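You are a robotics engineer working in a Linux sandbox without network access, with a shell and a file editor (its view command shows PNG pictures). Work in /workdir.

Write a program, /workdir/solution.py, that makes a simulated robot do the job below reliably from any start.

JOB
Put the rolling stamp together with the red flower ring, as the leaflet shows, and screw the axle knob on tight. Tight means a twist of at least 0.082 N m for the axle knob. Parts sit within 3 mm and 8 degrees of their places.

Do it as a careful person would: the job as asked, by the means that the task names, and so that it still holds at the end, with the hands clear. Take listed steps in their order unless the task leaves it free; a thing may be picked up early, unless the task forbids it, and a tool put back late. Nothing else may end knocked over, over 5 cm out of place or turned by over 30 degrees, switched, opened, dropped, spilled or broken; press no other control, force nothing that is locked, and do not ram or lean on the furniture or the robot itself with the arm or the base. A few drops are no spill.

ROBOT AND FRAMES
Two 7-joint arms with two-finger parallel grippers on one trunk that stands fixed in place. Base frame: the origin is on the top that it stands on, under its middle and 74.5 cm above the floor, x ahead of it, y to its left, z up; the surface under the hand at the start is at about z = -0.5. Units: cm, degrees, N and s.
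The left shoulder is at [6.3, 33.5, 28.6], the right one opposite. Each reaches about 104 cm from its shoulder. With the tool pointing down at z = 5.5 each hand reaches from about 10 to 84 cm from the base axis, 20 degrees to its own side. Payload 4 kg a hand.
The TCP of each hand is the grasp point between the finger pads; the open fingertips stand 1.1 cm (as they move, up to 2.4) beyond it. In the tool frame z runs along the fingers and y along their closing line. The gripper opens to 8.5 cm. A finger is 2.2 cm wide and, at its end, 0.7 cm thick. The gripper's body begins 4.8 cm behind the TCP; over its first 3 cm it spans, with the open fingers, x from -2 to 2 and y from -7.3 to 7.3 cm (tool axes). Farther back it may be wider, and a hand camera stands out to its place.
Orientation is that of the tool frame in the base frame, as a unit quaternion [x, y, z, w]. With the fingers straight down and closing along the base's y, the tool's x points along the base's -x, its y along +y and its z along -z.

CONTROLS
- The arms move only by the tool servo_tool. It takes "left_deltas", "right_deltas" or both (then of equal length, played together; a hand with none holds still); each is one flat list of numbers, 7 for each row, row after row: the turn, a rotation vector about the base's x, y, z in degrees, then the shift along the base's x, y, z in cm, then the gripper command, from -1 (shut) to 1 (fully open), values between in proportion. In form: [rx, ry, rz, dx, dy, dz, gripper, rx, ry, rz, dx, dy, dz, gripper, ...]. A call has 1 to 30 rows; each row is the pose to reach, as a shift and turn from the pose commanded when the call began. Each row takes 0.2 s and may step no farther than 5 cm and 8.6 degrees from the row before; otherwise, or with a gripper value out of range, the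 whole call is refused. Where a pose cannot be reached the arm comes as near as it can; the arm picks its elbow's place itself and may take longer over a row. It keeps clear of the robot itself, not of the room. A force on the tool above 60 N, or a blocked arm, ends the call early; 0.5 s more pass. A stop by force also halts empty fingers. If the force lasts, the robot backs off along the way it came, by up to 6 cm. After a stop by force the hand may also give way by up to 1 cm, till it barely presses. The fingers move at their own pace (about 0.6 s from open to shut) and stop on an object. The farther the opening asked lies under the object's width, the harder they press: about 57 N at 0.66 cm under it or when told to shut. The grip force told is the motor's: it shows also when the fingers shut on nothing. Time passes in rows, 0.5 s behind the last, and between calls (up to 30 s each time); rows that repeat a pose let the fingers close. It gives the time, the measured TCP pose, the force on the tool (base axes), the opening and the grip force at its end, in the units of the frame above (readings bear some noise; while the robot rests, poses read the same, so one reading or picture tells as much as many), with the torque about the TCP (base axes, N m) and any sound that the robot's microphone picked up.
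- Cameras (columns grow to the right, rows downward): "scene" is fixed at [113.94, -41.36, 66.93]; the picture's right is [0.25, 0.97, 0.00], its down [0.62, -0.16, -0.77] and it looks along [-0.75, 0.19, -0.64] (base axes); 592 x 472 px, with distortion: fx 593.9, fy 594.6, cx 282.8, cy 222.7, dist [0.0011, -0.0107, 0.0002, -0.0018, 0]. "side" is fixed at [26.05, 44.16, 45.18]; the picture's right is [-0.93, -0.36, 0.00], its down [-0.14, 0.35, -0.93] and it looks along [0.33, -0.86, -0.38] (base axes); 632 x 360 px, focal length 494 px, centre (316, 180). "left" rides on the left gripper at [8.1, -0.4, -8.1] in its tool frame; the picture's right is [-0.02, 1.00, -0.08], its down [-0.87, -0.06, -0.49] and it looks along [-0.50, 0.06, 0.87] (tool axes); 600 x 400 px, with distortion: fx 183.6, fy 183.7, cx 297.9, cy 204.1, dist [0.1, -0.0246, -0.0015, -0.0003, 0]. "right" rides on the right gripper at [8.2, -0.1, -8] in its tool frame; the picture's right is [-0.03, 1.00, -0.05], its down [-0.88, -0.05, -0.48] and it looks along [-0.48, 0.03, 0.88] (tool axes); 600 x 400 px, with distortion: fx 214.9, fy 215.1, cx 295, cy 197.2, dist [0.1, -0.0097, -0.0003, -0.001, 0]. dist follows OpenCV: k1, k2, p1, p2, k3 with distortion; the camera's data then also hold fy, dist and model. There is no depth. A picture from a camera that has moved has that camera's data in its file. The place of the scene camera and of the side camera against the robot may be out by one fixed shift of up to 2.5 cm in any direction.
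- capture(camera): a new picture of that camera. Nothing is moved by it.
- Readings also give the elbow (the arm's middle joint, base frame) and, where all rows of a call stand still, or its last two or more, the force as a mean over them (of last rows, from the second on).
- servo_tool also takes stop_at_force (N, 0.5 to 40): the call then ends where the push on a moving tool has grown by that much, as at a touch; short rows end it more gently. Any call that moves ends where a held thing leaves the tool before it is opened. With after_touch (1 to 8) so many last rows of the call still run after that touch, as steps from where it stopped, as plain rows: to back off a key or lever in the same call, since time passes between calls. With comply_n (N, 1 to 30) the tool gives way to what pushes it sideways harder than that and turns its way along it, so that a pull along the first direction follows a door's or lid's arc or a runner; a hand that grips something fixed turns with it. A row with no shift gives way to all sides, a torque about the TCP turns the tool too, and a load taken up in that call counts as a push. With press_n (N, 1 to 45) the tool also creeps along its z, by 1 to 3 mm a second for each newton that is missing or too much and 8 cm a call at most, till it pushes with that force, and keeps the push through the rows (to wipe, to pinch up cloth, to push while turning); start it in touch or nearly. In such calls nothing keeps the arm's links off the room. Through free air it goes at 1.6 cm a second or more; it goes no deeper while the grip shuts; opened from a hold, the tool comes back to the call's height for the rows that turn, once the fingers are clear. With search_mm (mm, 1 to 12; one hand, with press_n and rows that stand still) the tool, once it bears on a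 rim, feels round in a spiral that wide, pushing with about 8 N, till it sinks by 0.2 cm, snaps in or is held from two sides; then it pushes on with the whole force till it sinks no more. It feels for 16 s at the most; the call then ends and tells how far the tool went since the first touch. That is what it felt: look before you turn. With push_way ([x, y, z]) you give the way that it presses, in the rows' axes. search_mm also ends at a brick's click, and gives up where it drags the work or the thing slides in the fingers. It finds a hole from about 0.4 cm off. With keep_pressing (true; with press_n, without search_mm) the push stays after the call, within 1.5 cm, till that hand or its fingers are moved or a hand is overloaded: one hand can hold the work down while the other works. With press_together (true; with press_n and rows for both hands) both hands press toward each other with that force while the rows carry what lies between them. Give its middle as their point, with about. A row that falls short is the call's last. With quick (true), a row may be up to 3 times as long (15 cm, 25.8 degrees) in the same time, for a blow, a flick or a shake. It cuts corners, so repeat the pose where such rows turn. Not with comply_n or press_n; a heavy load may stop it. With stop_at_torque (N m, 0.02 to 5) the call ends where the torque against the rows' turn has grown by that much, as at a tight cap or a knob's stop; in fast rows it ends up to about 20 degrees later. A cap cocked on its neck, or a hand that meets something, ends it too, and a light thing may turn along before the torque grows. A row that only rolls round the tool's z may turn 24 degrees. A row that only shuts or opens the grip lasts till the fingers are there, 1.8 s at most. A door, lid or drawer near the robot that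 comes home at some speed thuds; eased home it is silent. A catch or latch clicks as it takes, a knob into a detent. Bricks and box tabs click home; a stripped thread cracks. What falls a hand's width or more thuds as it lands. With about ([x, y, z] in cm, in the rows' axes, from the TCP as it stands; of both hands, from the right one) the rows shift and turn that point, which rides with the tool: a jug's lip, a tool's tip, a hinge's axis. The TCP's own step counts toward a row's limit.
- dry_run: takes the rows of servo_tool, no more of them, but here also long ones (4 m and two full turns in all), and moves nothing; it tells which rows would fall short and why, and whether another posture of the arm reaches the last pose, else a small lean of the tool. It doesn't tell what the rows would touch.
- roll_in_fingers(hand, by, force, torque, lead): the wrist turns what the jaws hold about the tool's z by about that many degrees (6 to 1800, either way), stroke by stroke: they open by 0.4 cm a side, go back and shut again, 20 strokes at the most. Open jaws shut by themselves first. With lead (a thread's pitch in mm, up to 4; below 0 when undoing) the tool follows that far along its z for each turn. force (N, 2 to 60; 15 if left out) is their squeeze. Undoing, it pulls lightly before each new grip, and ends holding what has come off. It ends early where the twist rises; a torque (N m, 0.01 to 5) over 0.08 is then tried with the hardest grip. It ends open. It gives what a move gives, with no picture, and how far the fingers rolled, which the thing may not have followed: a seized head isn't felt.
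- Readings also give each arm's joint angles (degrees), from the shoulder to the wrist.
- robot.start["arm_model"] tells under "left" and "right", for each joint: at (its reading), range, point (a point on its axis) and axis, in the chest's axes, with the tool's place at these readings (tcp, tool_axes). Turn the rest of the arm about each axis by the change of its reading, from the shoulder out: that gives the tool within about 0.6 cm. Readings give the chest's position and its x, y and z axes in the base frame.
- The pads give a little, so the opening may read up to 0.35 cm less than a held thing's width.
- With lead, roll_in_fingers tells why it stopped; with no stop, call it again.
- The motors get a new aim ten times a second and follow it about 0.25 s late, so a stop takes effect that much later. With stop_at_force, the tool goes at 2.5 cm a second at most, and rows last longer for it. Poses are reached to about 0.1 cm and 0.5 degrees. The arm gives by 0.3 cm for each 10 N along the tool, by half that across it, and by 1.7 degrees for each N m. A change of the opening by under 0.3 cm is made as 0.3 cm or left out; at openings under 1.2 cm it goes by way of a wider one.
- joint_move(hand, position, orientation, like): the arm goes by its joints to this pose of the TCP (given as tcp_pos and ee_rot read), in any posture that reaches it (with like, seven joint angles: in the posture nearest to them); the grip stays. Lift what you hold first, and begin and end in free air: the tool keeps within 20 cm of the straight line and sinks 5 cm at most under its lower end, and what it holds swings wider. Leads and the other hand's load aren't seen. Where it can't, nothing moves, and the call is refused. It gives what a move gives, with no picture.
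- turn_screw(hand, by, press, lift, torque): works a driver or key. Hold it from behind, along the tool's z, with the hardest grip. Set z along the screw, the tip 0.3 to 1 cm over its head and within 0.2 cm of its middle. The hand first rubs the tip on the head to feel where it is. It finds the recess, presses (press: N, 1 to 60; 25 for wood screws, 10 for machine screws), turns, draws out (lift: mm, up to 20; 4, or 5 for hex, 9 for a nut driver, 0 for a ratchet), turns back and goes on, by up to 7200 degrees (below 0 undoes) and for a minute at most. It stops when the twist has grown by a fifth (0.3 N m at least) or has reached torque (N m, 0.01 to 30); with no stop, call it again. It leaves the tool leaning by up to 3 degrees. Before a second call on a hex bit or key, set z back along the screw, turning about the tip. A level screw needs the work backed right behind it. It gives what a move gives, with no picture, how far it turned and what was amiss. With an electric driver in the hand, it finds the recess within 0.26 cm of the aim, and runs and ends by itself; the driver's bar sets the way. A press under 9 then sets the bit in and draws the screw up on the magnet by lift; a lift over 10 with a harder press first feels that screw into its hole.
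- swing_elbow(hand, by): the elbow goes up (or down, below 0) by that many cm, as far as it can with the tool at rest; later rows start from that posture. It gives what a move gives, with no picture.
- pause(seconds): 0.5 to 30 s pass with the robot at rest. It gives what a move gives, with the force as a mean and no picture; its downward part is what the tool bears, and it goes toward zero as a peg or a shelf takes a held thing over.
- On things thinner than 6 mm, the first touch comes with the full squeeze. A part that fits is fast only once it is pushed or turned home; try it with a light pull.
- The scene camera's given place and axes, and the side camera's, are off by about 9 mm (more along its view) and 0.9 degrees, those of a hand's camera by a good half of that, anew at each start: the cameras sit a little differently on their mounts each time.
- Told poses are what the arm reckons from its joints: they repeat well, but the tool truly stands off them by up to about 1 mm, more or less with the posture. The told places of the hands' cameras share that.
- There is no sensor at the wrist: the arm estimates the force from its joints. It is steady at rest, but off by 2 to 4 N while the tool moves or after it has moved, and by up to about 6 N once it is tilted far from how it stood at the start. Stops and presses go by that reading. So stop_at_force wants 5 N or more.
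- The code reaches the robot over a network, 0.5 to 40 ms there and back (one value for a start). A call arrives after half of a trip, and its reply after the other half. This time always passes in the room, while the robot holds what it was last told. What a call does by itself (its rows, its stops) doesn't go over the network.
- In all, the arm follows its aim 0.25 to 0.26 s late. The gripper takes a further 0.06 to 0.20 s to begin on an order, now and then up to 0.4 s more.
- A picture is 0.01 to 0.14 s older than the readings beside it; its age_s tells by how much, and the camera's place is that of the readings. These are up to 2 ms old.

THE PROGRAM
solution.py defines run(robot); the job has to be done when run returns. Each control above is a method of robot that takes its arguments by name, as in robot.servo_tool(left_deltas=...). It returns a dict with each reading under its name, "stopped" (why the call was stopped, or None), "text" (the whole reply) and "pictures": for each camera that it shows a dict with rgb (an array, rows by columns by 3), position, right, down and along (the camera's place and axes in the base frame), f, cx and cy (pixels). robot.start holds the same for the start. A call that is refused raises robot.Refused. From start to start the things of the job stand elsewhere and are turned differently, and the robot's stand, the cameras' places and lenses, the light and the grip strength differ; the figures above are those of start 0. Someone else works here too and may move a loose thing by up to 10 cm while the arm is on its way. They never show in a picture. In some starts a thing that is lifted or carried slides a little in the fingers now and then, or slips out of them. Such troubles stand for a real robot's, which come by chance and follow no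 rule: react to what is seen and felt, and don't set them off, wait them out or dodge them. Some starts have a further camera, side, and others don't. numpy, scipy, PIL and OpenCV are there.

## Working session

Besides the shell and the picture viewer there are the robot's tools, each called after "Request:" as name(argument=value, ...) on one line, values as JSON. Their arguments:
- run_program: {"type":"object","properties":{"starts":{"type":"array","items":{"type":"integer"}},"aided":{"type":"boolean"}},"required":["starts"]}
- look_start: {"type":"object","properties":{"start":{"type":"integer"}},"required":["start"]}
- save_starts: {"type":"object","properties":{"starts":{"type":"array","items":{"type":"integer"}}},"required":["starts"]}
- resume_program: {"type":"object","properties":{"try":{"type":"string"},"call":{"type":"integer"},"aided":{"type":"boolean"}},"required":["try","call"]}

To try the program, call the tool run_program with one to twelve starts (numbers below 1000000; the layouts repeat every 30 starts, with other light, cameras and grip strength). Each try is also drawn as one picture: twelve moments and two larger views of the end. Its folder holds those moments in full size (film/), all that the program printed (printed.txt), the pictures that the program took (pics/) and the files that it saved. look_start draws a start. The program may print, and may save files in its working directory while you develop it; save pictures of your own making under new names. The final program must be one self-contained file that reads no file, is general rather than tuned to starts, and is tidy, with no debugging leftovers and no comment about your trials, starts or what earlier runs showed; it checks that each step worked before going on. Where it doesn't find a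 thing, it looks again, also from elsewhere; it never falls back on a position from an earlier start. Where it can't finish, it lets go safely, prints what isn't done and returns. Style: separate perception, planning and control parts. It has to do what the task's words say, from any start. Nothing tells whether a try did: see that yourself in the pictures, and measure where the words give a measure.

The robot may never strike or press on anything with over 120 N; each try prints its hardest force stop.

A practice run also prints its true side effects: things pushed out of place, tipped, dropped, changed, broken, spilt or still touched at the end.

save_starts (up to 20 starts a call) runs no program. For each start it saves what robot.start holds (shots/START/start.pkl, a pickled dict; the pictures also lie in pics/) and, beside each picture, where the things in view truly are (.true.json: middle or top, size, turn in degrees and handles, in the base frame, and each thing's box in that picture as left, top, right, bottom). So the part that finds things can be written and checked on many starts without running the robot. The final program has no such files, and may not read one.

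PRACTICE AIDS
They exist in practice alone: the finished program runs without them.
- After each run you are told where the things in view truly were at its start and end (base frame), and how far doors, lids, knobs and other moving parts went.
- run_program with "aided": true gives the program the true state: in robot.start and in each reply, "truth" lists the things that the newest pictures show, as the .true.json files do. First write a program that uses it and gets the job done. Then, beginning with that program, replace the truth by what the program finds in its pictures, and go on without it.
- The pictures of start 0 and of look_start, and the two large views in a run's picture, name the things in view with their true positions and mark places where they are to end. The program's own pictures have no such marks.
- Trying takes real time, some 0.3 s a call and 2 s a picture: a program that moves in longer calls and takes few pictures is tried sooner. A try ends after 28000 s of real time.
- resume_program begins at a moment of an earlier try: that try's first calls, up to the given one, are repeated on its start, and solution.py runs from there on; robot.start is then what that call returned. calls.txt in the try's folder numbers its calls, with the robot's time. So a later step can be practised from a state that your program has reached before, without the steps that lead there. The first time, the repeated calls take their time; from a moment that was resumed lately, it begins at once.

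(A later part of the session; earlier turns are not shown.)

```bash
cd /workdir && cat src/c_vision.py src/d_search.py
```

```text
# ======================================================================================
# Perception: pictures, outlines and fits
# ======================================================================================

def nearest(image, pixels):
    index = np.rint(pixels).astype(int)
    return image[np.clip(index[..., 1], 0, image.shape[0] - 1), np.clip(index[..., 0], 0, image.shape[1] - 1)]


def blur(image, pixels):
    return cv2.GaussianBlur(image, (0, 0), pixels)


class Mount:
    """How a camera truly sits against its told place: a turn and a shift in its own axes."""

    def __init__(self):
        self.error = np.zeros(6)


class View:
    """A picture with its camera, and a map of the direction and distinctness of its edges."""

    def __init__(self, picture, mount=None, tool=None, opening=None):
        u, _, v = np.linalg.svd(np.array([picture['right'], picture['down'], picture['along']]).T)
        self.told = Frame(np.array(picture['position'], float), u @ v)
        self.focal = vec(picture['f'], picture.get('fy', picture['f']))
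        self.centre = vec(picture['cx'], picture['cy'])
        self.distortion = picture.get('dist', np.zeros(5))
        self.mount = mount or Mount()
        self.tool = tool
        self.doubt = 2.5 if tool is None else 0.9   # how far off, in cm, it may place a thing
        self.rgb = blur(np.asarray(picture['rgb'], np.float32), 0.7)
        self.tones = np.log(self.rgb + 25)
        self.edges = self._edge_map()
        self.clear = np.ones(self.rgb.shape[:2], np.uint8)
        self.clear[:3] = self.clear[-3:] = self.clear[:, :3] = self.clear[:, -3:] = 0
        if tool is not None:
            self._mask_fingers(opening)

    @property
    def camera(self):
        return self.told @ Frame(self.mount.error[3:], turn(self.mount.error[:3]))

    def project(self, points):
        """Pixels of these points; far outside the picture for those the lens does not cover."""
        local = self.camera.into(points)
        depth = np.maximum(local[..., 2], 1e-3)
        x, y = local[..., 0] / depth, local[..., 1] / depth
        k1, k2, p1, p2, k3 = self.distortion
        r2 = np.minimum(x * x + y * y, 3.5)
        gain = 1 + r2 * (k1 + r2 * (k2 + r2 * k3))
        bent = np.stack([x * gain + 2 * p1 * x * y + p2 * (r2 + 2 * x * x),
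                         y * gain + 2 * p2 * x * y + p1 * (r2 + 2 * y * y)], -1)
        return np.clip(bent * self.focal + self.centre, -5000, 5000)

    def normals(self, points, tangents):
        """Pixels of these edge points, and the unit normals of the edges there."""
        pixels = self.project(points)
        along = self.project(points + 0.02 * tangents) - pixels
        along /= norm(along)[..., None] + 1e-9
        return pixels, along[..., ::-1] * (1, -1)

    def scale(self, point):
        """Pixels for each cm at this point."""
        return self.focal[0] / max(self.camera.into(point)[2], 1.0)

    def sees(self, pixels):
        return nearest(self.clear, pixels) > 0

    def hide(self, points):
        """Leave out of all searches what lies within these points."""
        cv2.fillConvexPoly(self.clear, cv2.convexHull(np.rint(self.project(points)).astype(np.int32)), 0)

    def colours(self, pixels):
        return np.stack([map_coordinates(self.rgb[..., channel], [pixels[..., 1], pixels[..., 0]],
                                         order=1, mode='nearest') for channel in range(3)], -1)

    def edge_support(self, pixels, normals):
        """1 on a distinct edge with this normal, -1 on one across it, 0 where there is none."""
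        edges = nearest(self.edges, pixels)
        nx, ny = normals[..., 0], normals[..., 1]
        return edges[..., 0] * (nx * nx - ny * ny) + edges[..., 1] * 2 * nx * ny

    def _edge_map(self):
        gx, gy = cv2.Scharr(self.tones, -1, 1, 0) / 32, cv2.Scharr(self.tones, -1, 0, 1) / 32
        xx, yy, xy = (gx * gx).sum(2), (gy * gy).sum(2), (gx * gy).sum(2)
        energy = xx + yy
        floor = max(4 * np.median(energy), 0.012 ** 2)
        divisor = np.maximum(energy, 0.6 * cv2.dilate(energy, np.ones((3, 3)))) + floor
        return np.dstack([xx - yy, 2 * xy]) / divisor[..., None]

    def _mask_fingers(self, opening):
        tip, inner = fingertip_reach(opening), opening / 2
        pad = ((-1.2, 1.2), (inner - 0.05, inner + 0.85), (tip - 3.8, tip + 0.1))
        link = ((-1.5, 1.5), (inner - 0.4, inner + 3.3), (tip - 6.5, tip - 3.4))
        knuckle = ((-2.0, 2.0), (0.0, 7.5), (-8.0, -6.0))
        for box, side in itertools.product((pad, link, knuckle), (1, -1)):
            corners = np.array(list(itertools.product(*(np.linspace(*span, 4) for span in box))))
            self.hide(self.tool.out(corners * (1, side, 1)))


def inside(shape, points):
    """Which of these points, given in the shape's frame, lie in its material."""
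    x, y, z = np.moveaxis(points, -1, 0)
    radial = np.hypot(x, y)
    result = np.zeros(z.shape, bool)
    for radius, bore, z0, z1 in shape.tubes:
        result |= (radial < radius - 0.02) & (radial > bore + 0.02) & (z > z0) & (z < z1 - 0.02)
    for x0, x1, half, z0, z1, corner in shape.bars:
        beyond = np.stack([abs(x - (x0 + x1) / 2) - (x1 - x0) / 2, abs(y) - half,
                           abs(z - (z0 + z1) / 2) - (z1 - z0) / 2], -1) + corner + 0.05
        result |= norm(np.maximum(beyond, 0)) <= corner
    return result


def segments(*ends, step=1.0):
    """Points and tangents along straight lines, each given by its two ends."""
    lines = [np.linspace(a, b, int(norm(vec(*b) - a) / step) + 1) for a, b in ends]
    tangents = [np.broadcast_to((line[-1] - line[0]) / norm(line[-1] - line[0]), line.shape) for line in lines]
    return np.concatenate(lines), np.concatenate(tangents)


def rectangle(half, step):
    corners = [(*(vec(*half) * signs), 0) for signs in ((1, 1), (-1, 1), (-1, -1), (1, -1))]
    return segments(*zip(corners, corners[1:] + corners[:1]), step=step)


def tube_edges(tube, eye, scale):
    """The edges of a tube that face the eye, each as (points, tangents, outward directions)."""
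    radius, bore, z0, z1 = tube
    off_axis = norm(eye[:2])
    wall_pixels = scale * (z1 - z0) * off_axis / norm(eye - z1 * UP)
    facing, averted = (z1, z0) if eye[2] > (z0 + z1) / 2 else (z0, z1)
    for r, z, kind in ((radius, facing, 'rim'), (radius, averted, 'foot'), (bore, facing, 'bore')):
        angles = np.linspace(0, 2 * np.pi, int(min(max(2.5 * r * scale, 16), 72)), endpoint=False)
        outward = np.stack([np.cos(angles), np.sin(angles), 0 * angles], -1)
        wall_seen = outward @ eye > radius
        keep = {'rim': ~wall_seen | (wall_pixels > 4), 'foot': wall_seen,
                'bore': np.full(len(angles), bore > 0)}[kind]
        yield r * outward[keep] + z * UP, np.cross(UP, outward[keep]), outward[keep], kind == 'bore'
    if off_axis > radius and wall_pixels > 4:
        heights = np.linspace(z0, z1, int(min(wall_pixels / 2.5, 20)) + 2)[1:-1, None]
        for side in (1, -1):
            outward = way(bearing(eye) + side * np.degrees(np.arccos(radius / off_axis)))
            ones = np.ones_like(heights)
            yield radius * outward + heights * UP, ones * UP, ones * outward, False


def bar_edges(bar, eye):
    """The two long edges of a bar as the eye sees them."""
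    x0, x1, half, z0, z1, corner = bar
    angles = np.radians(np.arange(5, 360, 10))
    outward = np.stack([0 * angles, np.cos(angles), np.sin(angles)], -1)
    section = (np.sign(outward) * (0, half - corner, (z1 - z0) / 2 - corner) + corner * outward
               + (z0 + z1) / 2 * UP)
    sight = np.arctan2(section[:, 1] - eye[1], eye[2] - section[:, 2])
    steps = np.arange(x0 + corner + 0.4, x1 - corner, 0.4)[:, None]
    ones = np.ones_like(steps)
    for k in (sight.argmin(), sight.argmax()):
        sideways = vec(0, np.sign(section[k, 1]), 0)
        yield section[k] + steps * (1, 0, 0), ones * (1, 0, 0), ones * sideways, False


def sheet_edges(half, eye):
    """The edges of a flat top whose side faces are hidden from the eye."""
    points, tangents = rectangle(half, 1.0)
    outward = np.cross(tangents, UP)
    keep = ((eye - points) * outward).sum(1) < 0
    yield points[keep], tangents[keep], outward[keep], False


@dataclass
class Outline:
    """Points on the edges of a shape that a view shows, in the shape's frame."""
    points: np.ndarray
    tangents: np.ndarray
    outward: np.ndarray
    group: np.ndarray       # edges of one group grow or shrink together

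    @staticmethod
    def of(shape, place, view):
        eye = place.into(view.camera.at)
        scale = view.scale(place.out(shape.height / 2 * UP))
        solids = ([tube_edges(tube, eye, scale) for tube in shape.tubes]
                  + [bar_edges(bar, eye) for bar in shape.bars]
                  + [sheet_edges(half, eye) for half in shape.sheets])
        edges = [(points, tangents, outward, np.full(len(points), 2 * k + is_bore))
                 for k, solid in enumerate(solids) for points, tangents, outward, is_bore in solid]
        whole = Outline(*(np.concatenate(column) for column in zip(*edges)))
        rays = (eye - whole.points) / norm(eye - whole.points)[:, None]
        marched = whole.points[:, None] + np.arange(0.08, 9, 0.12)[:, None] * rays[:, None]
        return whole.only(~inside(shape, marched).any(1))

    def only(self, keep):
        return Outline(self.points[keep], self.tangents[keep], self.outward[keep], self.group[keep])

    def seen(self, place, view):
        return view.normals(place.out(self.points), self.tangents @ place.axes.T)


def support(shape, place, view):
    """How well the picture's edges bear out the shape at this place, from about 0 to 1."""
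    pixels, normals = Outline.of(shape, place, view).seen(place, view)
    seen = view.sees(pixels)
    return (view.edge_support(pixels, normals) * seen).sum() / max(seen.sum(), len(seen) / 2, 1)


def best_shift(view, pixels, normals, reach):
    """The shift in the picture, up to reach pixels, that lays an outline best on its edges."""
    steps = np.arange(-int(reach), int(reach) + 1)
    shifts = np.stack(np.meshgrid(steps, steps), -1)
    moved = pixels + shifts[:, :, None]
    score = (view.edge_support(moved, normals) * view.sees(moved)).mean(-1)
    score = blur(score, 0.7) - 0.05 * (norm(shifts) / max(reach, 1)) ** 2
    return shifts.reshape(-1, 2)[score.argmax()]


def find_edges(view, pixels, normals, reach):
    """The nearby edge along each normal: its pixel, and its weight (0 where there is none)."""
    steps = np.arange(-reach - 0.75, reach + 0.76, 0.25)
    profile = view.colours(pixels[:, None] + steps[:, None] * normals[:, None])
    slope, steps = norm(profile[:, 6:] - profile[:, :-6]) / 1.5, steps[3:-3]
    peaks = (slope[:, 1:-1] >= slope[:, :-2]) & (slope[:, 1:-1] > slope[:, 2:])
    best = (peaks * slope[:, 1:-1] * np.exp(-(steps[1:-1] / reach) ** 2)).argmax(1) + 1
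    before, top, after = (slope[np.arange(len(best)), best + k] for k in (-1, 0, 1))
    offset = steps[best] + 0.125 * np.clip((after - before) / (2 * top - before - after + 1e-6), -1, 1)
    found = pixels + offset[:, None] * normals
    aligned = np.clip(view.edge_support(found, normals) * 1.5, 0, 1)
    return found, peaks.any(1) * view.sees(found) * aligned * top / np.hypot(top, 5.0)


def match(shape, place, view, search, least=0.7):
    """The shift in pixels that lays a shape's outline on the picture's edges, and its support there.

    The support is None where the picture shows less than the least share of the outline.
    """
    pixels, normals = Outline.of(shape, place, view).seen(place, view)
    if view.sees(pixels).mean() < least:
        return np.zeros(2), None
    shift = best_shift(view, pixels, normals, min(search * view.scale(place.at), 35))
    found, weight = find_edges(view, pixels + shift, normals, 2.0)
    gaps = ((found - pixels - shift) * normals).sum(1)
    shift = shift + np.linalg.lstsq(weight[:, None] * normals, weight * gaps, rcond=1e-3)[0]
    return shift, view.edge_support(pixels + shift, normals)[view.sees(pixels + shift)].mean()


def calibrate(mount, places, views, search):
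    """Correct a camera's mount till its views agree on where the parts stand; returns their places."""
    marks = []
    for (k, (part, place)), view in itertools.product(enumerate(places.items()), views):
        shift, borne_out = match(part.shape, place, view, search)
        if (borne_out or 0) > 0.45:
            middle = place.out((4, 0, 1.5) if part is HANDLE else part.shape.height * 0.75 * UP)
            marks.append((k, view, middle, view.project(middle) + shift))

    def misfit(state):
        mount.error, moves = state[:6], state[6:].reshape(-1, 3)
        errors = np.ravel([view.project(middle + moves[k]) - pixel for k, view, middle, pixel in marks]) / 0.5
        return np.r_[errors, state[:6] / 0.6, moves.ravel()]

    state = np.r_[mount.error, np.zeros(3 * len(places))]
    for loss in ('soft_l1', 'cauchy'):
        state = least_squares(misfit, state, loss=loss, f_scale=1.5, max_nfev=25).x
    mount.error = state[:6]
    return {part: place.shifted(move) for (part, place), move in zip(places.items(), state[6:].reshape(-1, 3))}


def fit(shape, place, views, slack, search=1.2):
    """Move a shape till its outlines lie on the edges of all views.

    slack: the spread of the first guess along and about the axes of the base (3 shifts, 3 turns).
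    search: how far off, in cm, an outline is sought in each picture.
    Returns the place, and the support for it in the worst of the views.
    """
    groups = 2 * len(shape.tubes + shape.bars + shape.sheets)
    spread = np.r_[slack, [0.04] * groups]
    state = np.zeros(len(spread))

    def apply(state):
        values = state * spread
        return Frame(place.at + values[:3], turn(values[3:6]) @ place.axes), values[6:]

    def model(outline, moved, growth):
        return moved.out(outline.points + growth[outline.group, None] * outline.outward)

    def misfit(state):
        moved, growth = apply(state)
        errors = np.concatenate([
            ((view.project(model(outline, moved, growth)) - found) * normals).sum(1) * weight
            for view, outline, found, normals, weight in matches]) / noise
        return np.r_[np.sign(errors) * np.sqrt(np.log1p(errors ** 2)), state]

    for shift_reach, edge_reach, noise in ((search, 0, 3.0), (0.2, 2.5, 1.0), (0, 2.0, 0.6), (0, 1.5, 0.5)):
        moved, growth = apply(state)
        matches = []
        for view in views:
            outline = Outline.of(shape, moved, view)
            found, normals = view.normals(model(outline, moved, growth), outline.tangents @ moved.axes.T)
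            weight = view.sees(found)
            if shift_reach:
                reach = min(shift_reach * view.scale(moved.at), 35)
                found = found + best_shift(view, found, normals, reach)
            if edge_reach:
                found, weight = find_edges(view, found, normals, edge_reach)
            matches.append((view, outline, found, normals, weight))
        state = least_squares(misfit, state, method='lm', max_nfev=8 * len(state)).x
    moved, _ = apply(state)
    return moved, min(support(shape, moved, view) for view in views)


# ======================================================================================
# Perception: finding things on the table
# ======================================================================================

class Plan:
    """A level grid on which pictures are laid out to search them for a figure."""

    def __init__(self, frame, half, cell):
        self.cell = cell
        x, y = np.meshgrid(*(np.arange(-h, h + cell / 2, cell) for h in half))
        self.points = frame.out(np.stack([x, y, 0 * x], -1))

    def pixels(self, view, height=0.0):
        return view.project(self.points + height * UP).astype(np.float32)

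    def steps(self, view):
        """The direction of a view's colour steps along x and y, weak ones shortened."""
        pixels = self.pixels(view)
        seen = view.sees(pixels).astype(np.float32)
        tones = cv2.remap(view.tones, pixels, None, cv2.INTER_LINEAR)
        tones -= 0.6 * tones.mean(2, keepdims=True)
        gy, gx = np.gradient(blur(tones, 1.2), axis=(0, 1))
        gain = cv2.erode(seen, np.ones((5, 5))) / np.sqrt((gx * gx + gy * gy).sum(2) + 0.015 ** 2)
        return gx * gain[..., None], gy * gain[..., None], seen

    def edges(self, view, height):
        """A view's edge map as it lies on the plane at this height, and where the view sees it."""
        pixels = self.pixels(view, height)
        c, s = np.moveaxis(cv2.remap(view.edges, pixels, None, cv2.INTER_LINEAR), -1, 0)
        angle = np.arctan2(s, c) / 2
        normal = np.stack([np.cos(angle), np.sin(angle)], -1)
        gy, gx = ((change * normal).sum(-1) for change in np.gradient(pixels, axis=(0, 1)))
        seen = view.sees(pixels).astype(np.float32)
        strength = seen * np.hypot(c, s) / (gx * gx + gy * gy + 1e-9)
        return strength * (gx * gx - gy * gy), strength * 2 * gx * gy, seen

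    def gather(self, layer, offsets, weights=1.0):
        """For each grid point, the weighted sum of the layer at these offsets from it."""
        cells = np.rint(offsets[:, 1::-1] / self.cell).astype(int)
        reach = abs(cells).max()
        kernel = np.zeros((2 * reach + 1,) * 2, np.float32)
        np.add.at(kernel, tuple((cells + reach).T), weights)
        return cv2.filter2D(layer, -1, kernel, borderType=cv2.BORDER_CONSTANT)

    def pool(self, views, sums, counts, least):
        """The mean of a score over several views, each allowed to be a little off."""
        windows = (np.ones((2 * int(view.doubt / self.cell) + 1,) * 2) for view in views)
        total = sum(0.8 * cv2.dilate(summed, window) + 0.2 * summed for summed, window in zip(sums, windows))
        return total / (sum(counts) + least)


def find_board(views):
    """The board's top (its x axis pointing back to the robot), and a score for it.

    The board is the rectangle with one and the same colour step all round it.
    """
    plan = Plan(Frame.level((50, 0, 0)), (65, 100), 0.5)
    layers = [plan.steps(view) for view in views]
    points, tangents = rectangle(BOARD_HALF, 0.5)
    weights = 1 + abs(tangents[:, 1])
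    best = -np.inf, None
    for yaw in np.arange(90, 270, 2.0):
        axes = turn(yaw * UP)
        offsets, (nx, ny, _) = points @ axes.T, (np.cross(UP, tangents) @ axes.T).T * weights
        sums = [norm(plan.gather(gx, offsets, nx) + plan.gather(gy, offsets, ny)) for gx, gy, _ in layers]
        score = plan.pool(views, sums, [plan.gather(seen, offsets, weights) for *_, seen in layers], sum(weights))
        if score.max() > best[0]:
            best = score.max(), Frame(plan.points.reshape(-1, 3)[score.argmax()], axes)
    return best[::-1]


def on_leaflet(x, up):
    """A point of the leaflet's face, in a frame in the middle of its front foot."""
    return x, up * np.sin(np.radians(LEAFLET_LEAN)), up * np.cos(np.radians(LEAFLET_LEAN))


def find_leaflet(board, views):
    """The leaflet, which stands at one of the board's long sides."""
    spots = np.array([on_leaflet(*spot) for spot in LEAFLET_PRINT])
    half = LEAFLET_HALF_WIDTH
    lines, tangents = segments(
        *[(on_leaflet(-half, up), on_leaflet(half, up)) for up in (0.3, 14.2, 27.3, LEAFLET_LENGTH)],
        *[(on_leaflet(x, 1), on_leaflet(x, 27)) for x in (-half, -10, 0, 10, half)], step=3.0)
    origins = np.array([(x, y, 0) for x in np.arange(-26, 26.1, 0.75) for y in np.arange(11, 33.1, 0.75)])
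    layers = []
    for view in views:
        brightness = view.tones[..., 0] + view.tones[..., 1]
        darkness = np.clip(blur(cv2.dilate(brightness, np.ones((19, 19))), 4) - blur(brightness, 3), 0, 1.2)
        soft = copy.copy(view)
        soft.edges = blur(view.edges, 2.0) - blur(view.edges, 10)
        layers.append((soft, darkness - blur(darkness, 15)))
    best = -np.inf, None
    for side, swing in itertools.product((0, 180), np.arange(-28, 28.1, 2)):
        feet = (board @ Frame.level(-BOARD_THICKNESS * UP, side)).out(origins)
        axes, score = turn((board.yaw + side + swing) * UP), 0
        for view, darkness in layers:
            pixels = view.project(feet[:, None] + spots @ axes.T)
            found = (nearest(darkness, pixels) * view.sees(pixels)).mean(1)
            pixels, normals = view.normals(feet[:, None] + lines @ axes.T, tangents @ axes.T)
            found += (view.edge_support(pixels, normals) * view.sees(pixels)).mean(1)
            score = score + found * ((view.camera.at - feet) @ np.cross(axes[:, 0], axes @ on_leaflet(0, 1)) > 0)
        if score.max() > best[0]:
            best = score.max(), Frame(feet[score.argmax()], axes)
    return best[1]


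def likeness(part, tones):
    """How like the part's colour these tones are, from 0 to 1."""
    red, green, blue = np.moveaxis(tones, -1, 0)
    tints = np.stack([red - green, blue - green, (red + green + blue) / 3], -1)
    return (1 / (1 + (norm((tints - part.tint[:3]) / TINT_SPREAD) / part.tint[3]) ** 4)).astype(np.float32)


def top_face(part):
    radius, bore, _, top = part.shape.tubes[0 if part is HANDLE else -1]
    return np.vstack([circle(r) for r in np.linspace(max(bore, AXLE_RADIUS), radius, 4)[1:3]]) + top * UP


def colour_match(part, place, view):
    return np.median(likeness(part, nearest(view.tones, view.project(place.out(top_face(part))))))


def part_map(plan, view, part):
    """For each grid point: how well the view shows the part standing there, and how much of it."""
    rims = [(r, top) for *radii, _, top in part.shape.tubes for r in radii if r > 0]
    length = 48 * sum(r for r, _ in rims)
    edges = seen = 0
    for radius, top in rims:
        straight_on, diagonal, clear = plan.edges(view, top)
        (x, y, _), offsets = circle(1.0).T, circle(radius)
        edges += (plan.gather(straight_on, offsets, x * x - y * y)
                  + plan.gather(diagonal, offsets, 2 * x * y)) * radius / length
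        seen += plan.gather(clear, offsets) * radius / length
    face = top_face(part)
    colour = cv2.remap(likeness(part, view.tones), plan.pixels(view, face[0, 2]), None, cv2.INTER_LINEAR)
    return np.maximum(edges, 0) * plan.gather(colour, face) / len(face), seen


def handle_yaw(foot, views):
    """The way from the axle to the grip."""
    along = np.array([(x, y, 0.5 if x < 6.5 else 3.0) for x in np.arange(3, 17, 0.5) for y in (-0.5, 0.5)])
    yaws = np.arange(0, 360, 2.0)
    points = np.array([Frame.level(foot, yaw).out(along) for yaw in yaws])
    pixels = [view.project(points) for view in views]
    score = sum((likeness(HANDLE, nearest(view.tones, p)) * view.sees(p)).sum(1) for view, p in zip(views, pixels))
    return yaws[sum(np.roll(score, k) for k in (-2, -1, 0, 1, 2)).argmax()]


def centred(shape, place, view):
    """The place, shifted a little on its level till the shape's outline fits the view."""
    return fit(shape, place, [view], (0.2, 0.2, 0.001, 0.001, 0.001, 0.001), search=0.15)[0]


class Scene:
    """What is known of the table and of the things on it."""

    def __init__(self, board, leaflet):
        self.board, self.leaflet = board, leaflet
        self.places = {}        # of the handle and of the parts that lie about
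        self.stacked = {}       # the parts on the axle, from the bottom up, with the heights of their feet

    def shape(self, part):
        """A part's shape; the handle's includes what has been put on it."""
        return sum((p.shape.raised(z) for p, z in self.stacked.items() if part is HANDLE), part.shape)

    def inset(self, points):
        """How far inside the board's edge these points lie."""
        return (BOARD_HALF - abs(self.board.into(points)[..., :2])).min(-1)

    def ground(self, points, margin=0.0):
        return self.board.at[2] - BOARD_THICKNESS * (self.inset(points) < -margin)

    def posts(self, *left_out):
        return [post for part, place in self.places.items() if part not in left_out
                for post in posts(self.shape(part), place)]

    def search(self, parts, plan, views):
        """The likeliest place of each part on the plan, with its score; no two things share a place."""
        scores = {}
        for part in parts:
            mark = part
            if part is HANDLE and self.stacked:
                top, height = list(self.stacked.items())[-1]
                mark = replace(top, shape=top.shape.raised(height))
            scores[part] = plan.pool(views, *zip(*(part_map(plan, view, mark) for view in views)), least=0.5)
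            scores[part][self.behind_leaflet(plan.points)] = 0
        found, taken = {}, self.posts(*parts)
        while scores:
            for part, (x, y, radius, _) in itertools.product(scores, taken):
                scores[part][norm(plan.points[..., :2] - (x, y)) < radius + part.shape.radius - 1.0] = 0
            part = max(scores, key=lambda part: scores[part].max())
            score = scores.pop(part)
            foot = plan.points.reshape(-1, 3)[score.argmax()]
            place = Frame.level(foot, handle_yaw(foot, views) if part is HANDLE else 0.0)
            found[part], taken = (place, score.max()), posts(part.shape, place)
        return found

    def behind_leaflet(self, points):
        x, y, _ = np.moveaxis(self.leaflet.into(points), -1, 0)
        return (y > 0.5) & (abs(x) < LEAFLET_HALF_WIDTH + y)

    def settle(self, part, place, views, search=1.2):
        """A part's place as the views show it near there, or None if they don't bear it out."""
        shape = self.shape(part)
        shown = [view for view in views if match(shape, place, view, 0.0)[1] is not None]
        if not shown:
            return None
        lean = 0.01 if part is HANDLE or self.inset(place.at) > 2.0 else 10.0
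        place, borne_out = fit(shape, place, shown, (1, 1, 0.3, lean, lean, 3 if part is HANDLE else 0.01), search)
        alike = part is HANDLE or max(colour_match(part, place, view) for view in shown) > 0.3
        return place if alike and borne_out > 0.45 else None

    def measure(self, part, views):
        """A part's exact place from close views, the first of them from over it; None if it is not there."""
        place = self.settle(part, self.places[part], views)
        if place is None or place.tilt > 5:
            return place
        ground = self.ground(place.out((part.along, 0, 0)), margin=0.6)
        level = place.at[2] if place.at[2] > ground + 0.35 else ground
        return centred(self.shape(part), Frame.level((*place.at[:2], level), place.yaw), views[0])

    def measure_axle(self, view):
        """The handle's exact place from a view down its axle; None if it is not there."""
        place = self.settle(HANDLE, self.places[HANDLE], [view])
        if place is None:
            return None
        top = KNOB.shape.raised(self.stacked[KNOB]) if KNOB in self.stacked else AXLE_FACE
        return centred(top, Frame.level((*place.at[:2], self.board.at[2]), place.yaw), view)

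    def track(self, view):
        """Notice which things have been moved, as far as this view shows them."""
        for part, place in self.places.items():
            _, borne_out = match(self.shape(part), place, view, 0.5)
            if borne_out is not None and borne_out < 0.3 and view.scale(place.at) > 6:
                guess, score = self.search([part], Plan(Frame.level(place.at), (12, 12), 0.15), [view])[part]
                self.places[part] = score > 0.2 and self.settle(part, guess, [view]) or place
```

```bash
cd /workdir && cat src/e_planning.py src/g_control.py; cat show.py dbg.py; ls runs | tail -20
```

```text
# ======================================================================================
# Planning: reach, clearance and routes
# ======================================================================================

UPPER_ARM, FOREARM, HAND_LENGTH = 42.08, 31.43, 30.94
FINGERS_DOWN = np.diag([1.0, -1.0, -1.0])
HIGH = 34.0     # a TCP height at which the hand clears everything on the table


@dataclass(frozen=True)
class Pose:
    """A TCP pose: the camera's side faces the heading, and the fingers point tilt degrees that way."""
    at: np.ndarray
    heading: float
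    tilt: float = 0.0
    roll: float = 0.0

    @property
    def frame(self):
        return Frame(self.at, turn(self.heading * UP) @ turn((0, -self.tilt, 0)) @ FINGERS_DOWN
                     @ turn(self.roll * UP))

    @staticmethod
    def placing(in_tool, point, heading, tilt=0.0):
        """The pose that brings a point given in the tool's frame to this point."""
        pose = Pose(np.zeros(3), heading, tilt)
        return pose.shifted(point - pose.frame.out(in_tool))

    def shifted(self, by):
        return replace(self, at=self.at + by)

    def at_height(self, z):
        return self.shifted((z - self.at[2]) * UP)

    def blend(self, other, share):
        return Pose(*(a + share * (b - a) for a, b in zip(vars(self).values(), vars(other).values())))


def straight(start, goal, step=4.0, turn_step=8.0):
    """Poses from start (left out) to goal, no farther apart than the steps."""
    turning = abs(goal.roll - start.roll) + np.hypot(goal.heading - start.heading, goal.tilt - start.tilt)
    count = int(max(norm(goal.at - start.at) / step, turning / turn_step) - 1e-6) + 1
    return [start.blend(goal, k / count) for k in range(1, count + 1)]


def hand_balls(opening):
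    """The hand as balls (x, y, z, radius) in the tool's frame."""
    tip, inner = fingertip_reach(opening), opening / 2
    half = [(x, inner + 0.4, tip - back, 0.45) for x in (-0.7, 0, 0.7) for back in (0.45, 1.3, 2.2, 3.1)]
    half += [(0, inner + 1.5, tip - 5.1, 1.8), (0, 4.2 + opening / 8, -7.0, 2.2), (5.5, 2.5, -15.5, 3)]
    middle = [(0, 0, -10.5, 4.3), (8.4, 0, -9.0, 3.0), (-5.3, 0, -8.8, 3.0), (0, 0, -17, 4.8), (0, 0, -24, 5)]
    return np.array(half + [(x, -y, z, r) for x, y, z, r in half] + middle)


class Limb:
    """The geometry of one arm that keeps its elbow up."""

    def __init__(self, shoulder, hand):
        self.shoulder = shoulder
        self.rest = self.raised(self.azimuth(hand), 34)

    def raised(self, azimuth, distance, tilt=0.0):
        """A pose high over the table, this way from the shoulder."""
        return self.within_reach(Pose(self.shoulder + distance * way(azimuth), azimuth, tilt).at_height(HIGH))

    def azimuth(self, point):
        return bearing(point - self.shoulder)

    def distance(self, point):
        return norm((point - self.shoulder)[:2])

    def joints(self, tool):
        """The wrist and the elbow for this tool frame."""
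        wrist = tool.out(-HAND_LENGTH * UP)
        span = wrist - self.shoulder
        cosine = (UPPER_ARM ** 2 + span @ span - FOREARM ** 2) / (2 * UPPER_ARM * norm(span))
        rise = np.arcsin(span[2] / norm(span)) + np.arccos(np.clip(cosine, -1, 1))
        return wrist, self.shoulder + UPPER_ARM * (np.cos(rise) * way(bearing(span)) + np.sin(rise) * UP)

    def slack(self, pose):
        """About how many cm the pose lies inside the arm's reach; below 0 it is outside."""
        tool = pose.frame
        wrist, elbow = self.joints(tool)
        span, azimuth = norm(wrist - self.shoulder), self.azimuth(wrist)
        return min(72.0 - span, span - 26.0, (112 - angle_between(wrist - elbow, tool.axes[:, 2])) / 2,
                   (elbow - self.shoulder) @ way(azimuth) + 1,
                   (140 - abs(pose.heading - pose.roll - azimuth)) / 2)

    def within_reach(self, pose):
        """The pose itself, or the nearest one in reach towards or away from the shoulder."""
        outward = way(self.azimuth(pose.at))
        shifts = sorted(range(-40, 31), key=abs)
        return next((moved for moved in (pose.shifted(d * outward) for d in shifts)
                     if self.slack(moved) >= 0), pose)

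    def balls(self, pose, opening):
        """Hand and arm as balls in the base frame."""
        tool = pose.frame
        wrist, elbow = self.joints(tool)
        hand = hand_balls(opening)
        links = np.r_[np.linspace(wrist, elbow, 6), np.linspace(elbow, self.shoulder, 7)[1:-1]]
        return np.r_[np.c_[tool.out(hand[:, :3]), hand[:, 3]], np.c_[links, np.full(len(links), 5.5)]]

    def swing(self, start, goal):
        """Poses from start to goal on an arc about the shoulder."""
        ends = [(self.azimuth(p.at), self.distance(p.at)) for p in (start, goal)]
        poses = straight(start, goal, step=3.0, turn_step=7.0)
        polar = np.linspace(*ends, len(poses) + 1)[1:]
        return [self.within_reach(replace(pose, at=vec(*(self.shoulder + r * way(a))[:2], pose.at[2])))
                for pose, (a, r) in zip(poses[:-1], polar)] + [goal]


@dataclass
class Obstacles:
    """What a hand has to keep clear of, each with its margin included."""
    floor: float
    posts: np.ndarray
    leaflet: Frame
    doubt: float            # of the leaflet's place
    balls: np.ndarray = field(default_factory=lambda: np.zeros((0, 4)))

    def beside(self, limb, pose, opening):
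        """The same with the other arm at this pose."""
        return replace(self, balls=limb.balls(pose, opening) + (0, 0, 0, 1.0))

    def clearance(self, balls):
        centres, radii = balls[:, :3], balls[:, 3]
        aside = norm(centres[:, None, :2] - self.posts[:, :2]) - self.posts[:, 2]
        above = centres[:, 2:] - self.posts[:, 3]
        to_posts = np.where((aside > 0) & (above > 0), np.hypot(aside, above), np.maximum(aside, above))
        to_balls = norm(centres[:, None] - self.balls[:, :3]) - self.balls[:, 3]
        x, y, z = self.leaflet.into(centres).T
        lean = np.radians(LEAFLET_LEAN)
        faces = abs(x) - LEAFLET_HALF_WIDTH, z * np.sin(lean) - y * np.cos(lean), y + 0.19 * z - LEAFLET_DEPTH
        to_leaflet = np.maximum(np.max(faces, 0) - self.doubt, z - LEAFLET_LENGTH * np.cos(lean) - 1.0)
        to_floor = np.where(radii > 1, centres[:, 2] - self.floor, np.inf)
        return (np.c_[to_posts, to_balls, to_leaflet, to_floor].min(1) - radii).min()


def as_balls(points):
    return np.c_[points, np.full(len(points), 0.3)]


def route(limb, start, goal, obstacles, opening, load=np.zeros((0, 3)), lowest=9.5):
    """Poses of a clear way from start to goal, low but at least lowest over the board; None if there is none.

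    load: points of what the hand holds, in the tool's frame.
    """
    def clearance(pose):
        return obstacles.clearance(np.r_[limb.balls(pose, opening), as_balls(pose.frame.out(load))])

    ends = [(pose.at, min(clearance(pose) - 0.1, 0.5)) for pose in (start, goal)]
    least_slack = min(limb.slack(start), limb.slack(goal), 0) - 0.5

    def passable(pose):
        needed = min([0.5] + [allowed for at, allowed in ends if norm((pose.at - at)[:2]) < 5])
        return limb.slack(pose) >= least_slack and clearance(pose) >= needed

    for height in (*(obstacles.floor + lowest + vec(0, 4, 10)), HIGH - 6, HIGH, HIGH + 6):
        up, over = (limb.within_reach(p.at_height(height)) if p.at[2] < height else p for p in (start, goal))
        for crossing in (straight, limb.swing):
            corners = [start, up, *crossing(up, over), goal]
            legs = [(a, b) for a, b in zip(corners, corners[1:]) if a is not b]
            if all(passable(pose) for a, b in legs for pose in straight(a, b, step=2.0)):
                return [pose for a, b in legs for pose in straight(a, b, step=4.5, turn_step=8.4)]
    return None


def room(limb, pose, obstacles, opening, reserve=0.0):
    """The clearance of the arm at a pose; far below 0 if the pose is out of reach."""
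    return obstacles.clearance(limb.balls(pose, opening)) if limb.slack(pose) >= reserve else -9.0


# ======================================================================================
# Planning: looks, grips and places to work at
# ======================================================================================

UNDER_CAMERA = vec(8.2, 0, 9)   # a spot of the tool's frame that the camera sees straight along the fingers
GRIP_TILTS = (0, 10, -10, 20, -20, 30, -30, 37, -37, 45, -45)
HANDLE_END = replace(HANDLE, along=14.5, squeeze=0.4)
HOLD_OPENING = 5.5


def attitudes(limb, point, tilts=GRIP_TILTS, wish=(0, 0), tilt_cost=1 / 4):
    """Headings and tilts for working at a point, each with its cost; the nearest to the wish first."""
    return sorted((abs(swing - wish[0]) / 60 + abs(tilt - wish[1]) * tilt_cost, limb.azimuth(point) + swing, tilt)
                  for swing in range(-135, 136, 15) for tilt in tilts)


def lengthwise(limb, handle, part, tilts=GRIP_TILTS):
    """The attitudes in which the fingers close across the handle's grip."""
    azimuth = limb.azimuth(handle.out((part.along, 0, 0)))
    swings = wrap(handle.yaw - azimuth + vec(0, 180))
    return sorted((abs(swing) / 60 + abs(tilt) / 20, azimuth + swing, tilt) for swing in swings for tilt in tilts)


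def plan_look(limb, point, spot, wish, obstacles, opening):
    """A clear pose that has the point at this spot of the tool's frame, or higher; None if there is none."""
    for _, heading, tilt in attitudes(limb, point, wish=wish, tilt_cost=1 / 20):
        pose = Pose.placing(spot, point, heading, tilt)
        pose = pose.at_height(max(pose.at[2], obstacles.floor + 11))
        if room(limb, pose, obstacles, opening) >= 1.0:
            return pose
    return None


def gripping(part, place, heading, tilt, scene):
    """The pose at which the fingers close on a part, and how far up its side their tips then are."""
    axis, reach = place.axes[:, 2], fingertip_reach(part.width)
    lean = Pose(place.at, heading, tilt).frame.axes[:, 0] @ axis
    off_middle = -0.6 * np.clip(lean / 0.4, -1, 1)
    height = part.tips + (1.1 - abs(off_middle)) * abs(lean)
    pose = Pose.placing((off_middle, part.aside, reach), place.out((part.along, 0, height)), heading, tilt)
    corners = pose.frame.out([(x, side * (part.width / 2 + y), reach)
                              for x in (-1.1, 0, 1.1) for y in (0, 1.5) for side in (-1, 1)])
    lift = max(0.0, (scene.ground(corners, margin=0.2) + 0.15 - corners[:, 2]).max())
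    return pose.shifted(lift * axis), height + lift


def looks_before(grip, part, place, floor):
    """Two poses to look at a part from: one with the camera over it, one just over the grip."""
    over = Pose.placing(UNDER_CAMERA, place.out((part.along, 0, part.shape.height)), grip.heading, grip.tilt)
    return over.at_height(max(over.at[2], floor + 10)), grip.shifted((part.shape.height - part.tips + 1.5) * UP)


def grips(limb, part, place, scene, obstacles, tilts=GRIP_TILTS):
    """The poses in which the part can be looked at and taken, each with its cost, the best first."""
    found, opening = [], part.width + 1.6
    options = lengthwise(limb, place, part, tilts) if part.along else attitudes(limb, place.at, tilts)
    for cost, heading, tilt in options:
        grip, tips = gripping(part, place, heading, tilt, scene)
        askew = abs(90 - angle_between(grip.frame.axes[:, 1], place.axes[:, 2]))
        if askew > 6 or tips > part.shape.height - 0.25 or (found and cost > min(found)[0] + 3):
            continue
        gap = room(limb, grip, obstacles, opening)
        if gap >= 0.15 and all(room(limb, look, obstacles, opening) >= 0.3
                               for look in looks_before(grip, part, place, obstacles.floor)):
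            found.append((cost + askew / 4 + 5 * (tips - part.tips) + max(1.5 - gap, 0), heading, tilt))
    return [gripping(part, place, heading, tilt, scene)[0] for _, heading, tilt in sorted(found)]


def board_spots(scene, step):
    x, y = (np.arange(-half, half + 0.1, step) for half in BOARD_HALF - 3.5)
    return scene.board.out([(*spot, 0) for spot in itertools.product(x, y)])


def plan_lay_down(limb, part, held, scene, obstacles):
    """The pose that stands a held part on a free spot where it can be taken from straight above."""
    axis = held.axes[:, 2]
    tilt = np.degrees(np.arctan2(axis[0], -axis[2]))
    for spot in sorted(board_spots(scene, 2.0), key=lambda spot: abs(limb.distance(spot) - 48 - tilt / 3)):
        place = Frame.level(spot)
        if obstacles.clearance(as_balls(place.out(part.shape.rim_points()))) < 3.0:
            continue
        for _, heading, _ in attitudes(limb, spot, (tilt,)):
            pose = Pose.placing(held.at, spot, heading, tilt)
            if room(limb, pose, obstacles, part.width + 1.6, 1.0) >= 1.0:
                if grips(limb, part, place, scene, obstacles, (0,)):
                    return pose
                break
    return None


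@dataclass
class Station:
    """How the arms work on the handle at one place."""
    handle: Frame
    heading: float          # of the hand that puts the parts on
    hold: Pose              # of the hand that keeps the handle from turning
    stroke: tuple           # the headings from and to which the knob is turned


def over_axle(handle, heading):
    """The pose that has the camera straight over the axle."""
    return Pose.placing(UNDER_CAMERA, handle.at + AXLE_TOP * UP, heading)


def backed_off(pose, by=8.0):
    return pose.shifted(-by * pose.frame.axes[:, 2])


def plan_stroke(worker, handle, obstacles, reserve):
    """The headings from and to which the hand can turn the knob, half a turn apart at the most."""
    azimuth = worker.azimuth(handle.at)

    def clear(heading):
        return room(worker, Pose(handle.at + 8.5 * UP, heading), obstacles, 3.8, reserve) >= 0.5 + reserve / 2

    runs = [list(run) for ok, run in itertools.groupby(azimuth + np.arange(-130, 131, 10), clear) if ok]
    run = max(runs, key=len, default=[azimuth])
    last = max(run[0], min(azimuth - 75, run[-1] - 150))
    return min(run[-1], last + 150), last


def plan_station(worker, helper, handle, scene, obstacles, reserve=0.0):
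    """How both arms can work on the handle at this place; None if they can't."""
    if (scene.inset(handle.out([(0, 0, 0), (12, 0, 0)])) < (1.5 + reserve / 2, 0.5)).any():
        return None
    azimuth, gap, options = worker.azimuth(handle.at), 0.5 + reserve / 2, []
    for _, heading, tilt in lengthwise(helper, handle, HANDLE_END, (30, -30, 40, -40, 20, -20, 50)):
        hold = gripping(HANDLE_END, handle, heading, tilt, scene)[0]
        if all(room(helper, pose, obstacles, HOLD_OPENING, reserve) >= gap for pose in (hold, backed_off(hold))):
            shared = obstacles.beside(helper, hold, HOLD_OPENING)
            options.append((hold, shared, plan_stroke(worker, handle, shared, reserve)))
    for hold, shared, (first, last) in sorted(options, key=lambda option: round(np.diff(option[2])[0])):
        if first - last < 70 + 20 * reserve:
            break
        for heading in sorted(np.arange(last, first + 1, 10), key=lambda heading: abs(heading - azimuth - 20)):
            watch = over_axle(handle, heading)
            needs = ((watch, shared, 6.9), (Pose(handle.at + 3 * UP, heading), obstacles, 3.1),
                     (Pose(handle.at + 5 * UP, heading), obstacles, 6.3))
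            if all(room(worker, *need, reserve) >= gap for need in needs):
                way_in = obstacles.beside(worker, watch, 3.8 + reserve)
                if route(helper, helper.rest, backed_off(hold), way_in, HOLD_OPENING):
                    return Station(handle, heading, hold, (first, last))
    return None


def plan_relocation(worker, helper, scene, obstacles):
    """A grip on the handle, and the nearest place to carry it to where both arms can work on it."""
    now = scene.places[HANDLE]
    options = grips(worker, HANDLE, now, scene, obstacles)
    places = [Frame.level(spot, now.yaw + swing) for spot in board_spots(scene, 2.7) for swing in range(-180, 180, 15)]
    places.sort(key=lambda place: norm(place.at - now.at) + abs(wrap(place.yaw - now.yaw)) / 12)
    body = scene.shape(HANDLE).rim_points()
    for (reserve, gap), place in itertools.product(((2.0, 3.0), (0.7, 1.5)), places):
        if (scene.inset(place.out((14, 0, 0))) < 1 or worker.slack(Pose(place.at + 14 * UP, worker.azimuth(place.at))) < reserve
                or obstacles.clearance(as_balls(place.out(body))) < gap):
            continue
        for grip in options:
            put = carried_to(worker, grip.frame.inverse() @ now, grip, place)
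            if room(worker, put, obstacles, HANDLE.width + 1.6, 0.7) >= 0.7:
                if plan_station(worker, helper, place, scene, obstacles, reserve):
                    return grip, place
                break
    return None


def carried_to(limb, held, grip, place):
    """The pose, tilted like the grip, that brings what is held to this place."""
    azimuth = limb.azimuth(place.at)
    heading = azimuth + wrap(grip.heading + place.yaw - (grip.frame @ held).yaw - azimuth)
    return Pose.placing(held.at, place.at, heading, grip.tilt)


# ======================================================================================
# Control: one arm
# ======================================================================================

WIDE_OPEN = 8.5


class Arm:
    """Moves one hand and keeps its latest readings."""

    def __init__(self, robot, side):
        self.robot, self.side, self.reading = robot, side, robot.start
        joints = robot.start['arm_model'][side]['point']
        self.limb = Limb(vec(*joints[0][:2], joints[1][2]) + robot.start['chest position'], self.tool.at)
        self.mount = Mount()
        self.aim = self.tool                # what the arm was last told
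        self.pose = Pose(self.tool.at, self.tool.yaw)
        self.opening = WIDE_OPEN

    def _read(self, name):
        return np.array(self.reading[f'{self.side}_{name}'], float)

    def _call(self, control, **arguments):
        try:
            self.reading = getattr(self.robot, control)(**arguments)
        except self.robot.Refused as refusal:
            raise Trouble(f'the {self.side} arm refused a move ({refusal})') from refusal

    @property
    def tool(self):
        return Frame(self._read('tcp_pos'), Rotation.from_quat(self._read('ee_rot')).as_matrix())

    @property
    def width(self):
        return float(self._read('gripper_width'))

    @property
    def holds(self):
        return self.width > self.opening + 0.15

    @property
    def twist(self):
        """The torque on the tool about the upright, with the arm's own error in it."""
        return self._read('torque')[2]

    def follow(self, poses, settle=1, **stops):
        """Run through the poses; tells whether the arm got to the last."""
        poses = list(poses) + [poses[-1]] * settle
        for first in range(0, len(poses), 30):
            chunk = poses[first:first + 30]
            rows = [[*turn_vector(frame.axes @ self.aim.axes.T), *(frame.at - self.aim.at),
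                     np.clip(self.opening / WIDE_OPEN * 2 - 1, -1, 1)] for frame in (p.frame for p in chunk)]
            self._call('servo_tool', **{f'{self.side}_deltas': np.ravel(rows).tolist()}, **stops)
            self.pose, self.aim = chunk[-1], chunk[-1].frame
            if self.reading['stopped'] or self._miss(self.pose) > 1.0:
                near, self.aim = min(chunk, key=self._miss), self.tool
                self.pose = replace(near, at=self.aim.at, heading=near.heading + wrap(self.aim.yaw - near.frame.yaw))
                return False
        return True

    def _miss(self, pose):
        return norm(pose.at - self.tool.at) + norm(turn_vector(pose.frame.axes @ self.tool.axes.T)) / 5

    def go(self, pose, step=3.0, settle=1, **stops):
        return self.follow(straight(self.pose, pose, step), settle, **stops)

    def rise(self, height):
        """Go up to this height, straight up for the first bit."""
        if self.pose.at[2] < height - 0.5:
            self.go(self.pose.shifted(min(1.5, height - self.pose.at[2]) * UP), step=0.75, settle=0)
            self.go(self.limb.within_reach(self.pose.at_height(height)))

    def set_jaws(self, opening):
        self.opening = opening
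        self.follow([self.pose], settle=2)

    def close_on(self, part):
        self.set_jaws(part.width - part.squeeze)
        if not self.holds or self.width > part.width + 0.3:
            raise Trouble(f'the fingers did not get hold of the {part.name}')

    def reset_posture(self, pose):
        """Go to a pose by the joints, ending with the elbow up and the wrist untwisted."""
        azimuth = self.limb.azimuth(pose.at) * (-1 if self.side == 'left' else 1)
        self._call('joint_move', hand=self.side, position=pose.at.tolist(), like=[float(azimuth), 15, 0, 80, 0, 70, 0],
                   orientation=Rotation.from_matrix(pose.frame.axes).as_quat().tolist())
        self.pose, self.aim = pose, pose.frame
        self.follow([pose])

    def look(self):
        picture = self.robot.capture(camera=self.side)['pictures'][self.side]
        return View(picture, self.mount, self.tool, self.width)
import sys
from dbg import *
PN={p.name:p for p in NAMES.values()}
def load(run): return sum((pickle.load(open(f,'rb')) for f in sorted(glob.glob(f'/workdir/runs/{run}/log*.pkl'))),[])
def view_of(e):
    m=Mount(); m.error=e['mount']; return mkview(e,m)
def scene_of(e):
    sc=Scene(Frame(*e['board']),Frame(*e['leaflet'])); sc.places={PN[n]:Frame(*f) for n,f in e['places'].items()}; sc.stacked={PN[n]:(e['stacked'][n] if isinstance(e['stacked'],dict) else PN[n].seat) for n in e['stacked']}; return sc
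def annotate(e,k=1.5):
    v=view_of(e); im=np.asarray(e['pic']['rgb'],np.uint8)[...,::-1].copy(); im=(255*(im/255.)**0.8).astype(np.uint8); im=cv2.resize(im,None,fx=k,fy=k,interpolation=cv2.INTER_CUBIC)
    if e['board']:
        sc=scene_of(e); B=[(sc.shape(p),f) for p,f in sc.places.items()]
        if e['part']: B.append((PN[e['part']].shape,v.tool@Frame(*e['held'])))
        for sh,f in B:
            p,_=Outline.of(sh,f,v).seen(f,v)
            for q in ((p+0.5)*k-0.5)[::2]: cv2.circle(im,(int(q[0]*4),int(q[1]*4)),3,(0,255,0),-1,cv2.LINE_AA,2)
    return im
if __name__=='__main__':
    L=load(sys.argv[1]); a,b=int(sys.argv[2]),int(sys.argv[3]); E=[e for e in L if a<=e['n']<=b]
    cols=2 if len(E)<=4 else 3
    mont([annotate(e) for e in E],'v/a.png',cols,900 if cols==2 else 660,[f"{e['n']} {e['stack'][-2:]}" for e in E])
import numpy as np, cv2, pickle
from sol import *
from mont import mont
def toolframe(r,h): return Frame(np.array(r[h+'_tcp_pos'],float),Rotation.from_quat(r[h+'_ee_rot']).as_matrix())
def mkview(e,mount):
    h=e['h']; return View(e['pic'],mount,toolframe(e['r'],h),e['r'][h+'_gripper_width'])
def draw(view,shape,place,half=55,k=4,mask=True):
    c=view.project(place.out(shape.height/2*UP)); 
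    M=np.float32([[k,0,k*(half-c[0])],[0,k,k*(half-c[1])]])
    im=cv2.warpAffine(np.clip(view.rgb,0,255).astype(np.uint8)[...,::-1].copy(),M,(int(2*half*k),)*2,flags=cv2.INTER_CUBIC)
    im=(255*(im/255.)**0.7).astype(np.uint8)
    if mask:
        m=cv2.warpAffine(view.clear,M,(int(2*half*k),)*2); cs,_=cv2.findContours(m,cv2.RETR_LIST,cv2.CHAIN_APPROX_NONE); cv2.drawContours(im,cs,-1,(255,200,0),1)
    p,n=Outline.of(shape,place,view).seen(place,view)
    for q in (p-c+half)*k: cv2.circle(im,(int(q[0]*4),int(q[1]*4)),4,(0,255,0),-1,cv2.LINE_AA,2)
    return im
NAMES={'roller handle':HANDLE,'spacer':SPACER,'roller drum':DRUM,'flower ring':RING,'side disc':DISC,'axle knob':KNOB,'dot ring':SPARE_RING}
def truth_frames(T):
    out={}
    for n,t in T.items():
        at=vec(*t['centre'][:2],t['foot_top_z'][0])
        if n=='roller handle': at=at-7.65*way(t['yaw'])
        if n=='project board': at[2]=t['foot_top_z'][1]
        if 'leaflet' in n: at=at-9.65*way(t['yaw']+90)
        out[n]=Frame.level(at,t['yaw'])
    return out
def resid(shape,pl,v):
    o=Outline.of(shape,pl,v); p,n=o.seen(pl,v); f,w=find_edges(v,p,n,2.0); r=((f-p)*n).sum(1)
    return least_squares(lambda q:w*(n@q[:2]+q[2]-r),[0,0,0],loss='cauchy',f_scale=0.3).x
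import glob
def logs(pat='01[345]_*'):
    for f in sorted(glob.glob(f'/workdir/runs/{pat}/log.pkl')):
        L=pickle.load(open(f,'rb'))
        if any(e['tag']=='survey' for e in L): yield f.split('/')[-2],L
016_start9
017_start0
017_start11
017_start6
017_start9
018_start0
018_start11
018_start6
018_start9
019_start0
019_start11
019_start9
020_start0
020_start9
021_start0
021_start9
022_start0
022_start9
023_start0
023_start11
```

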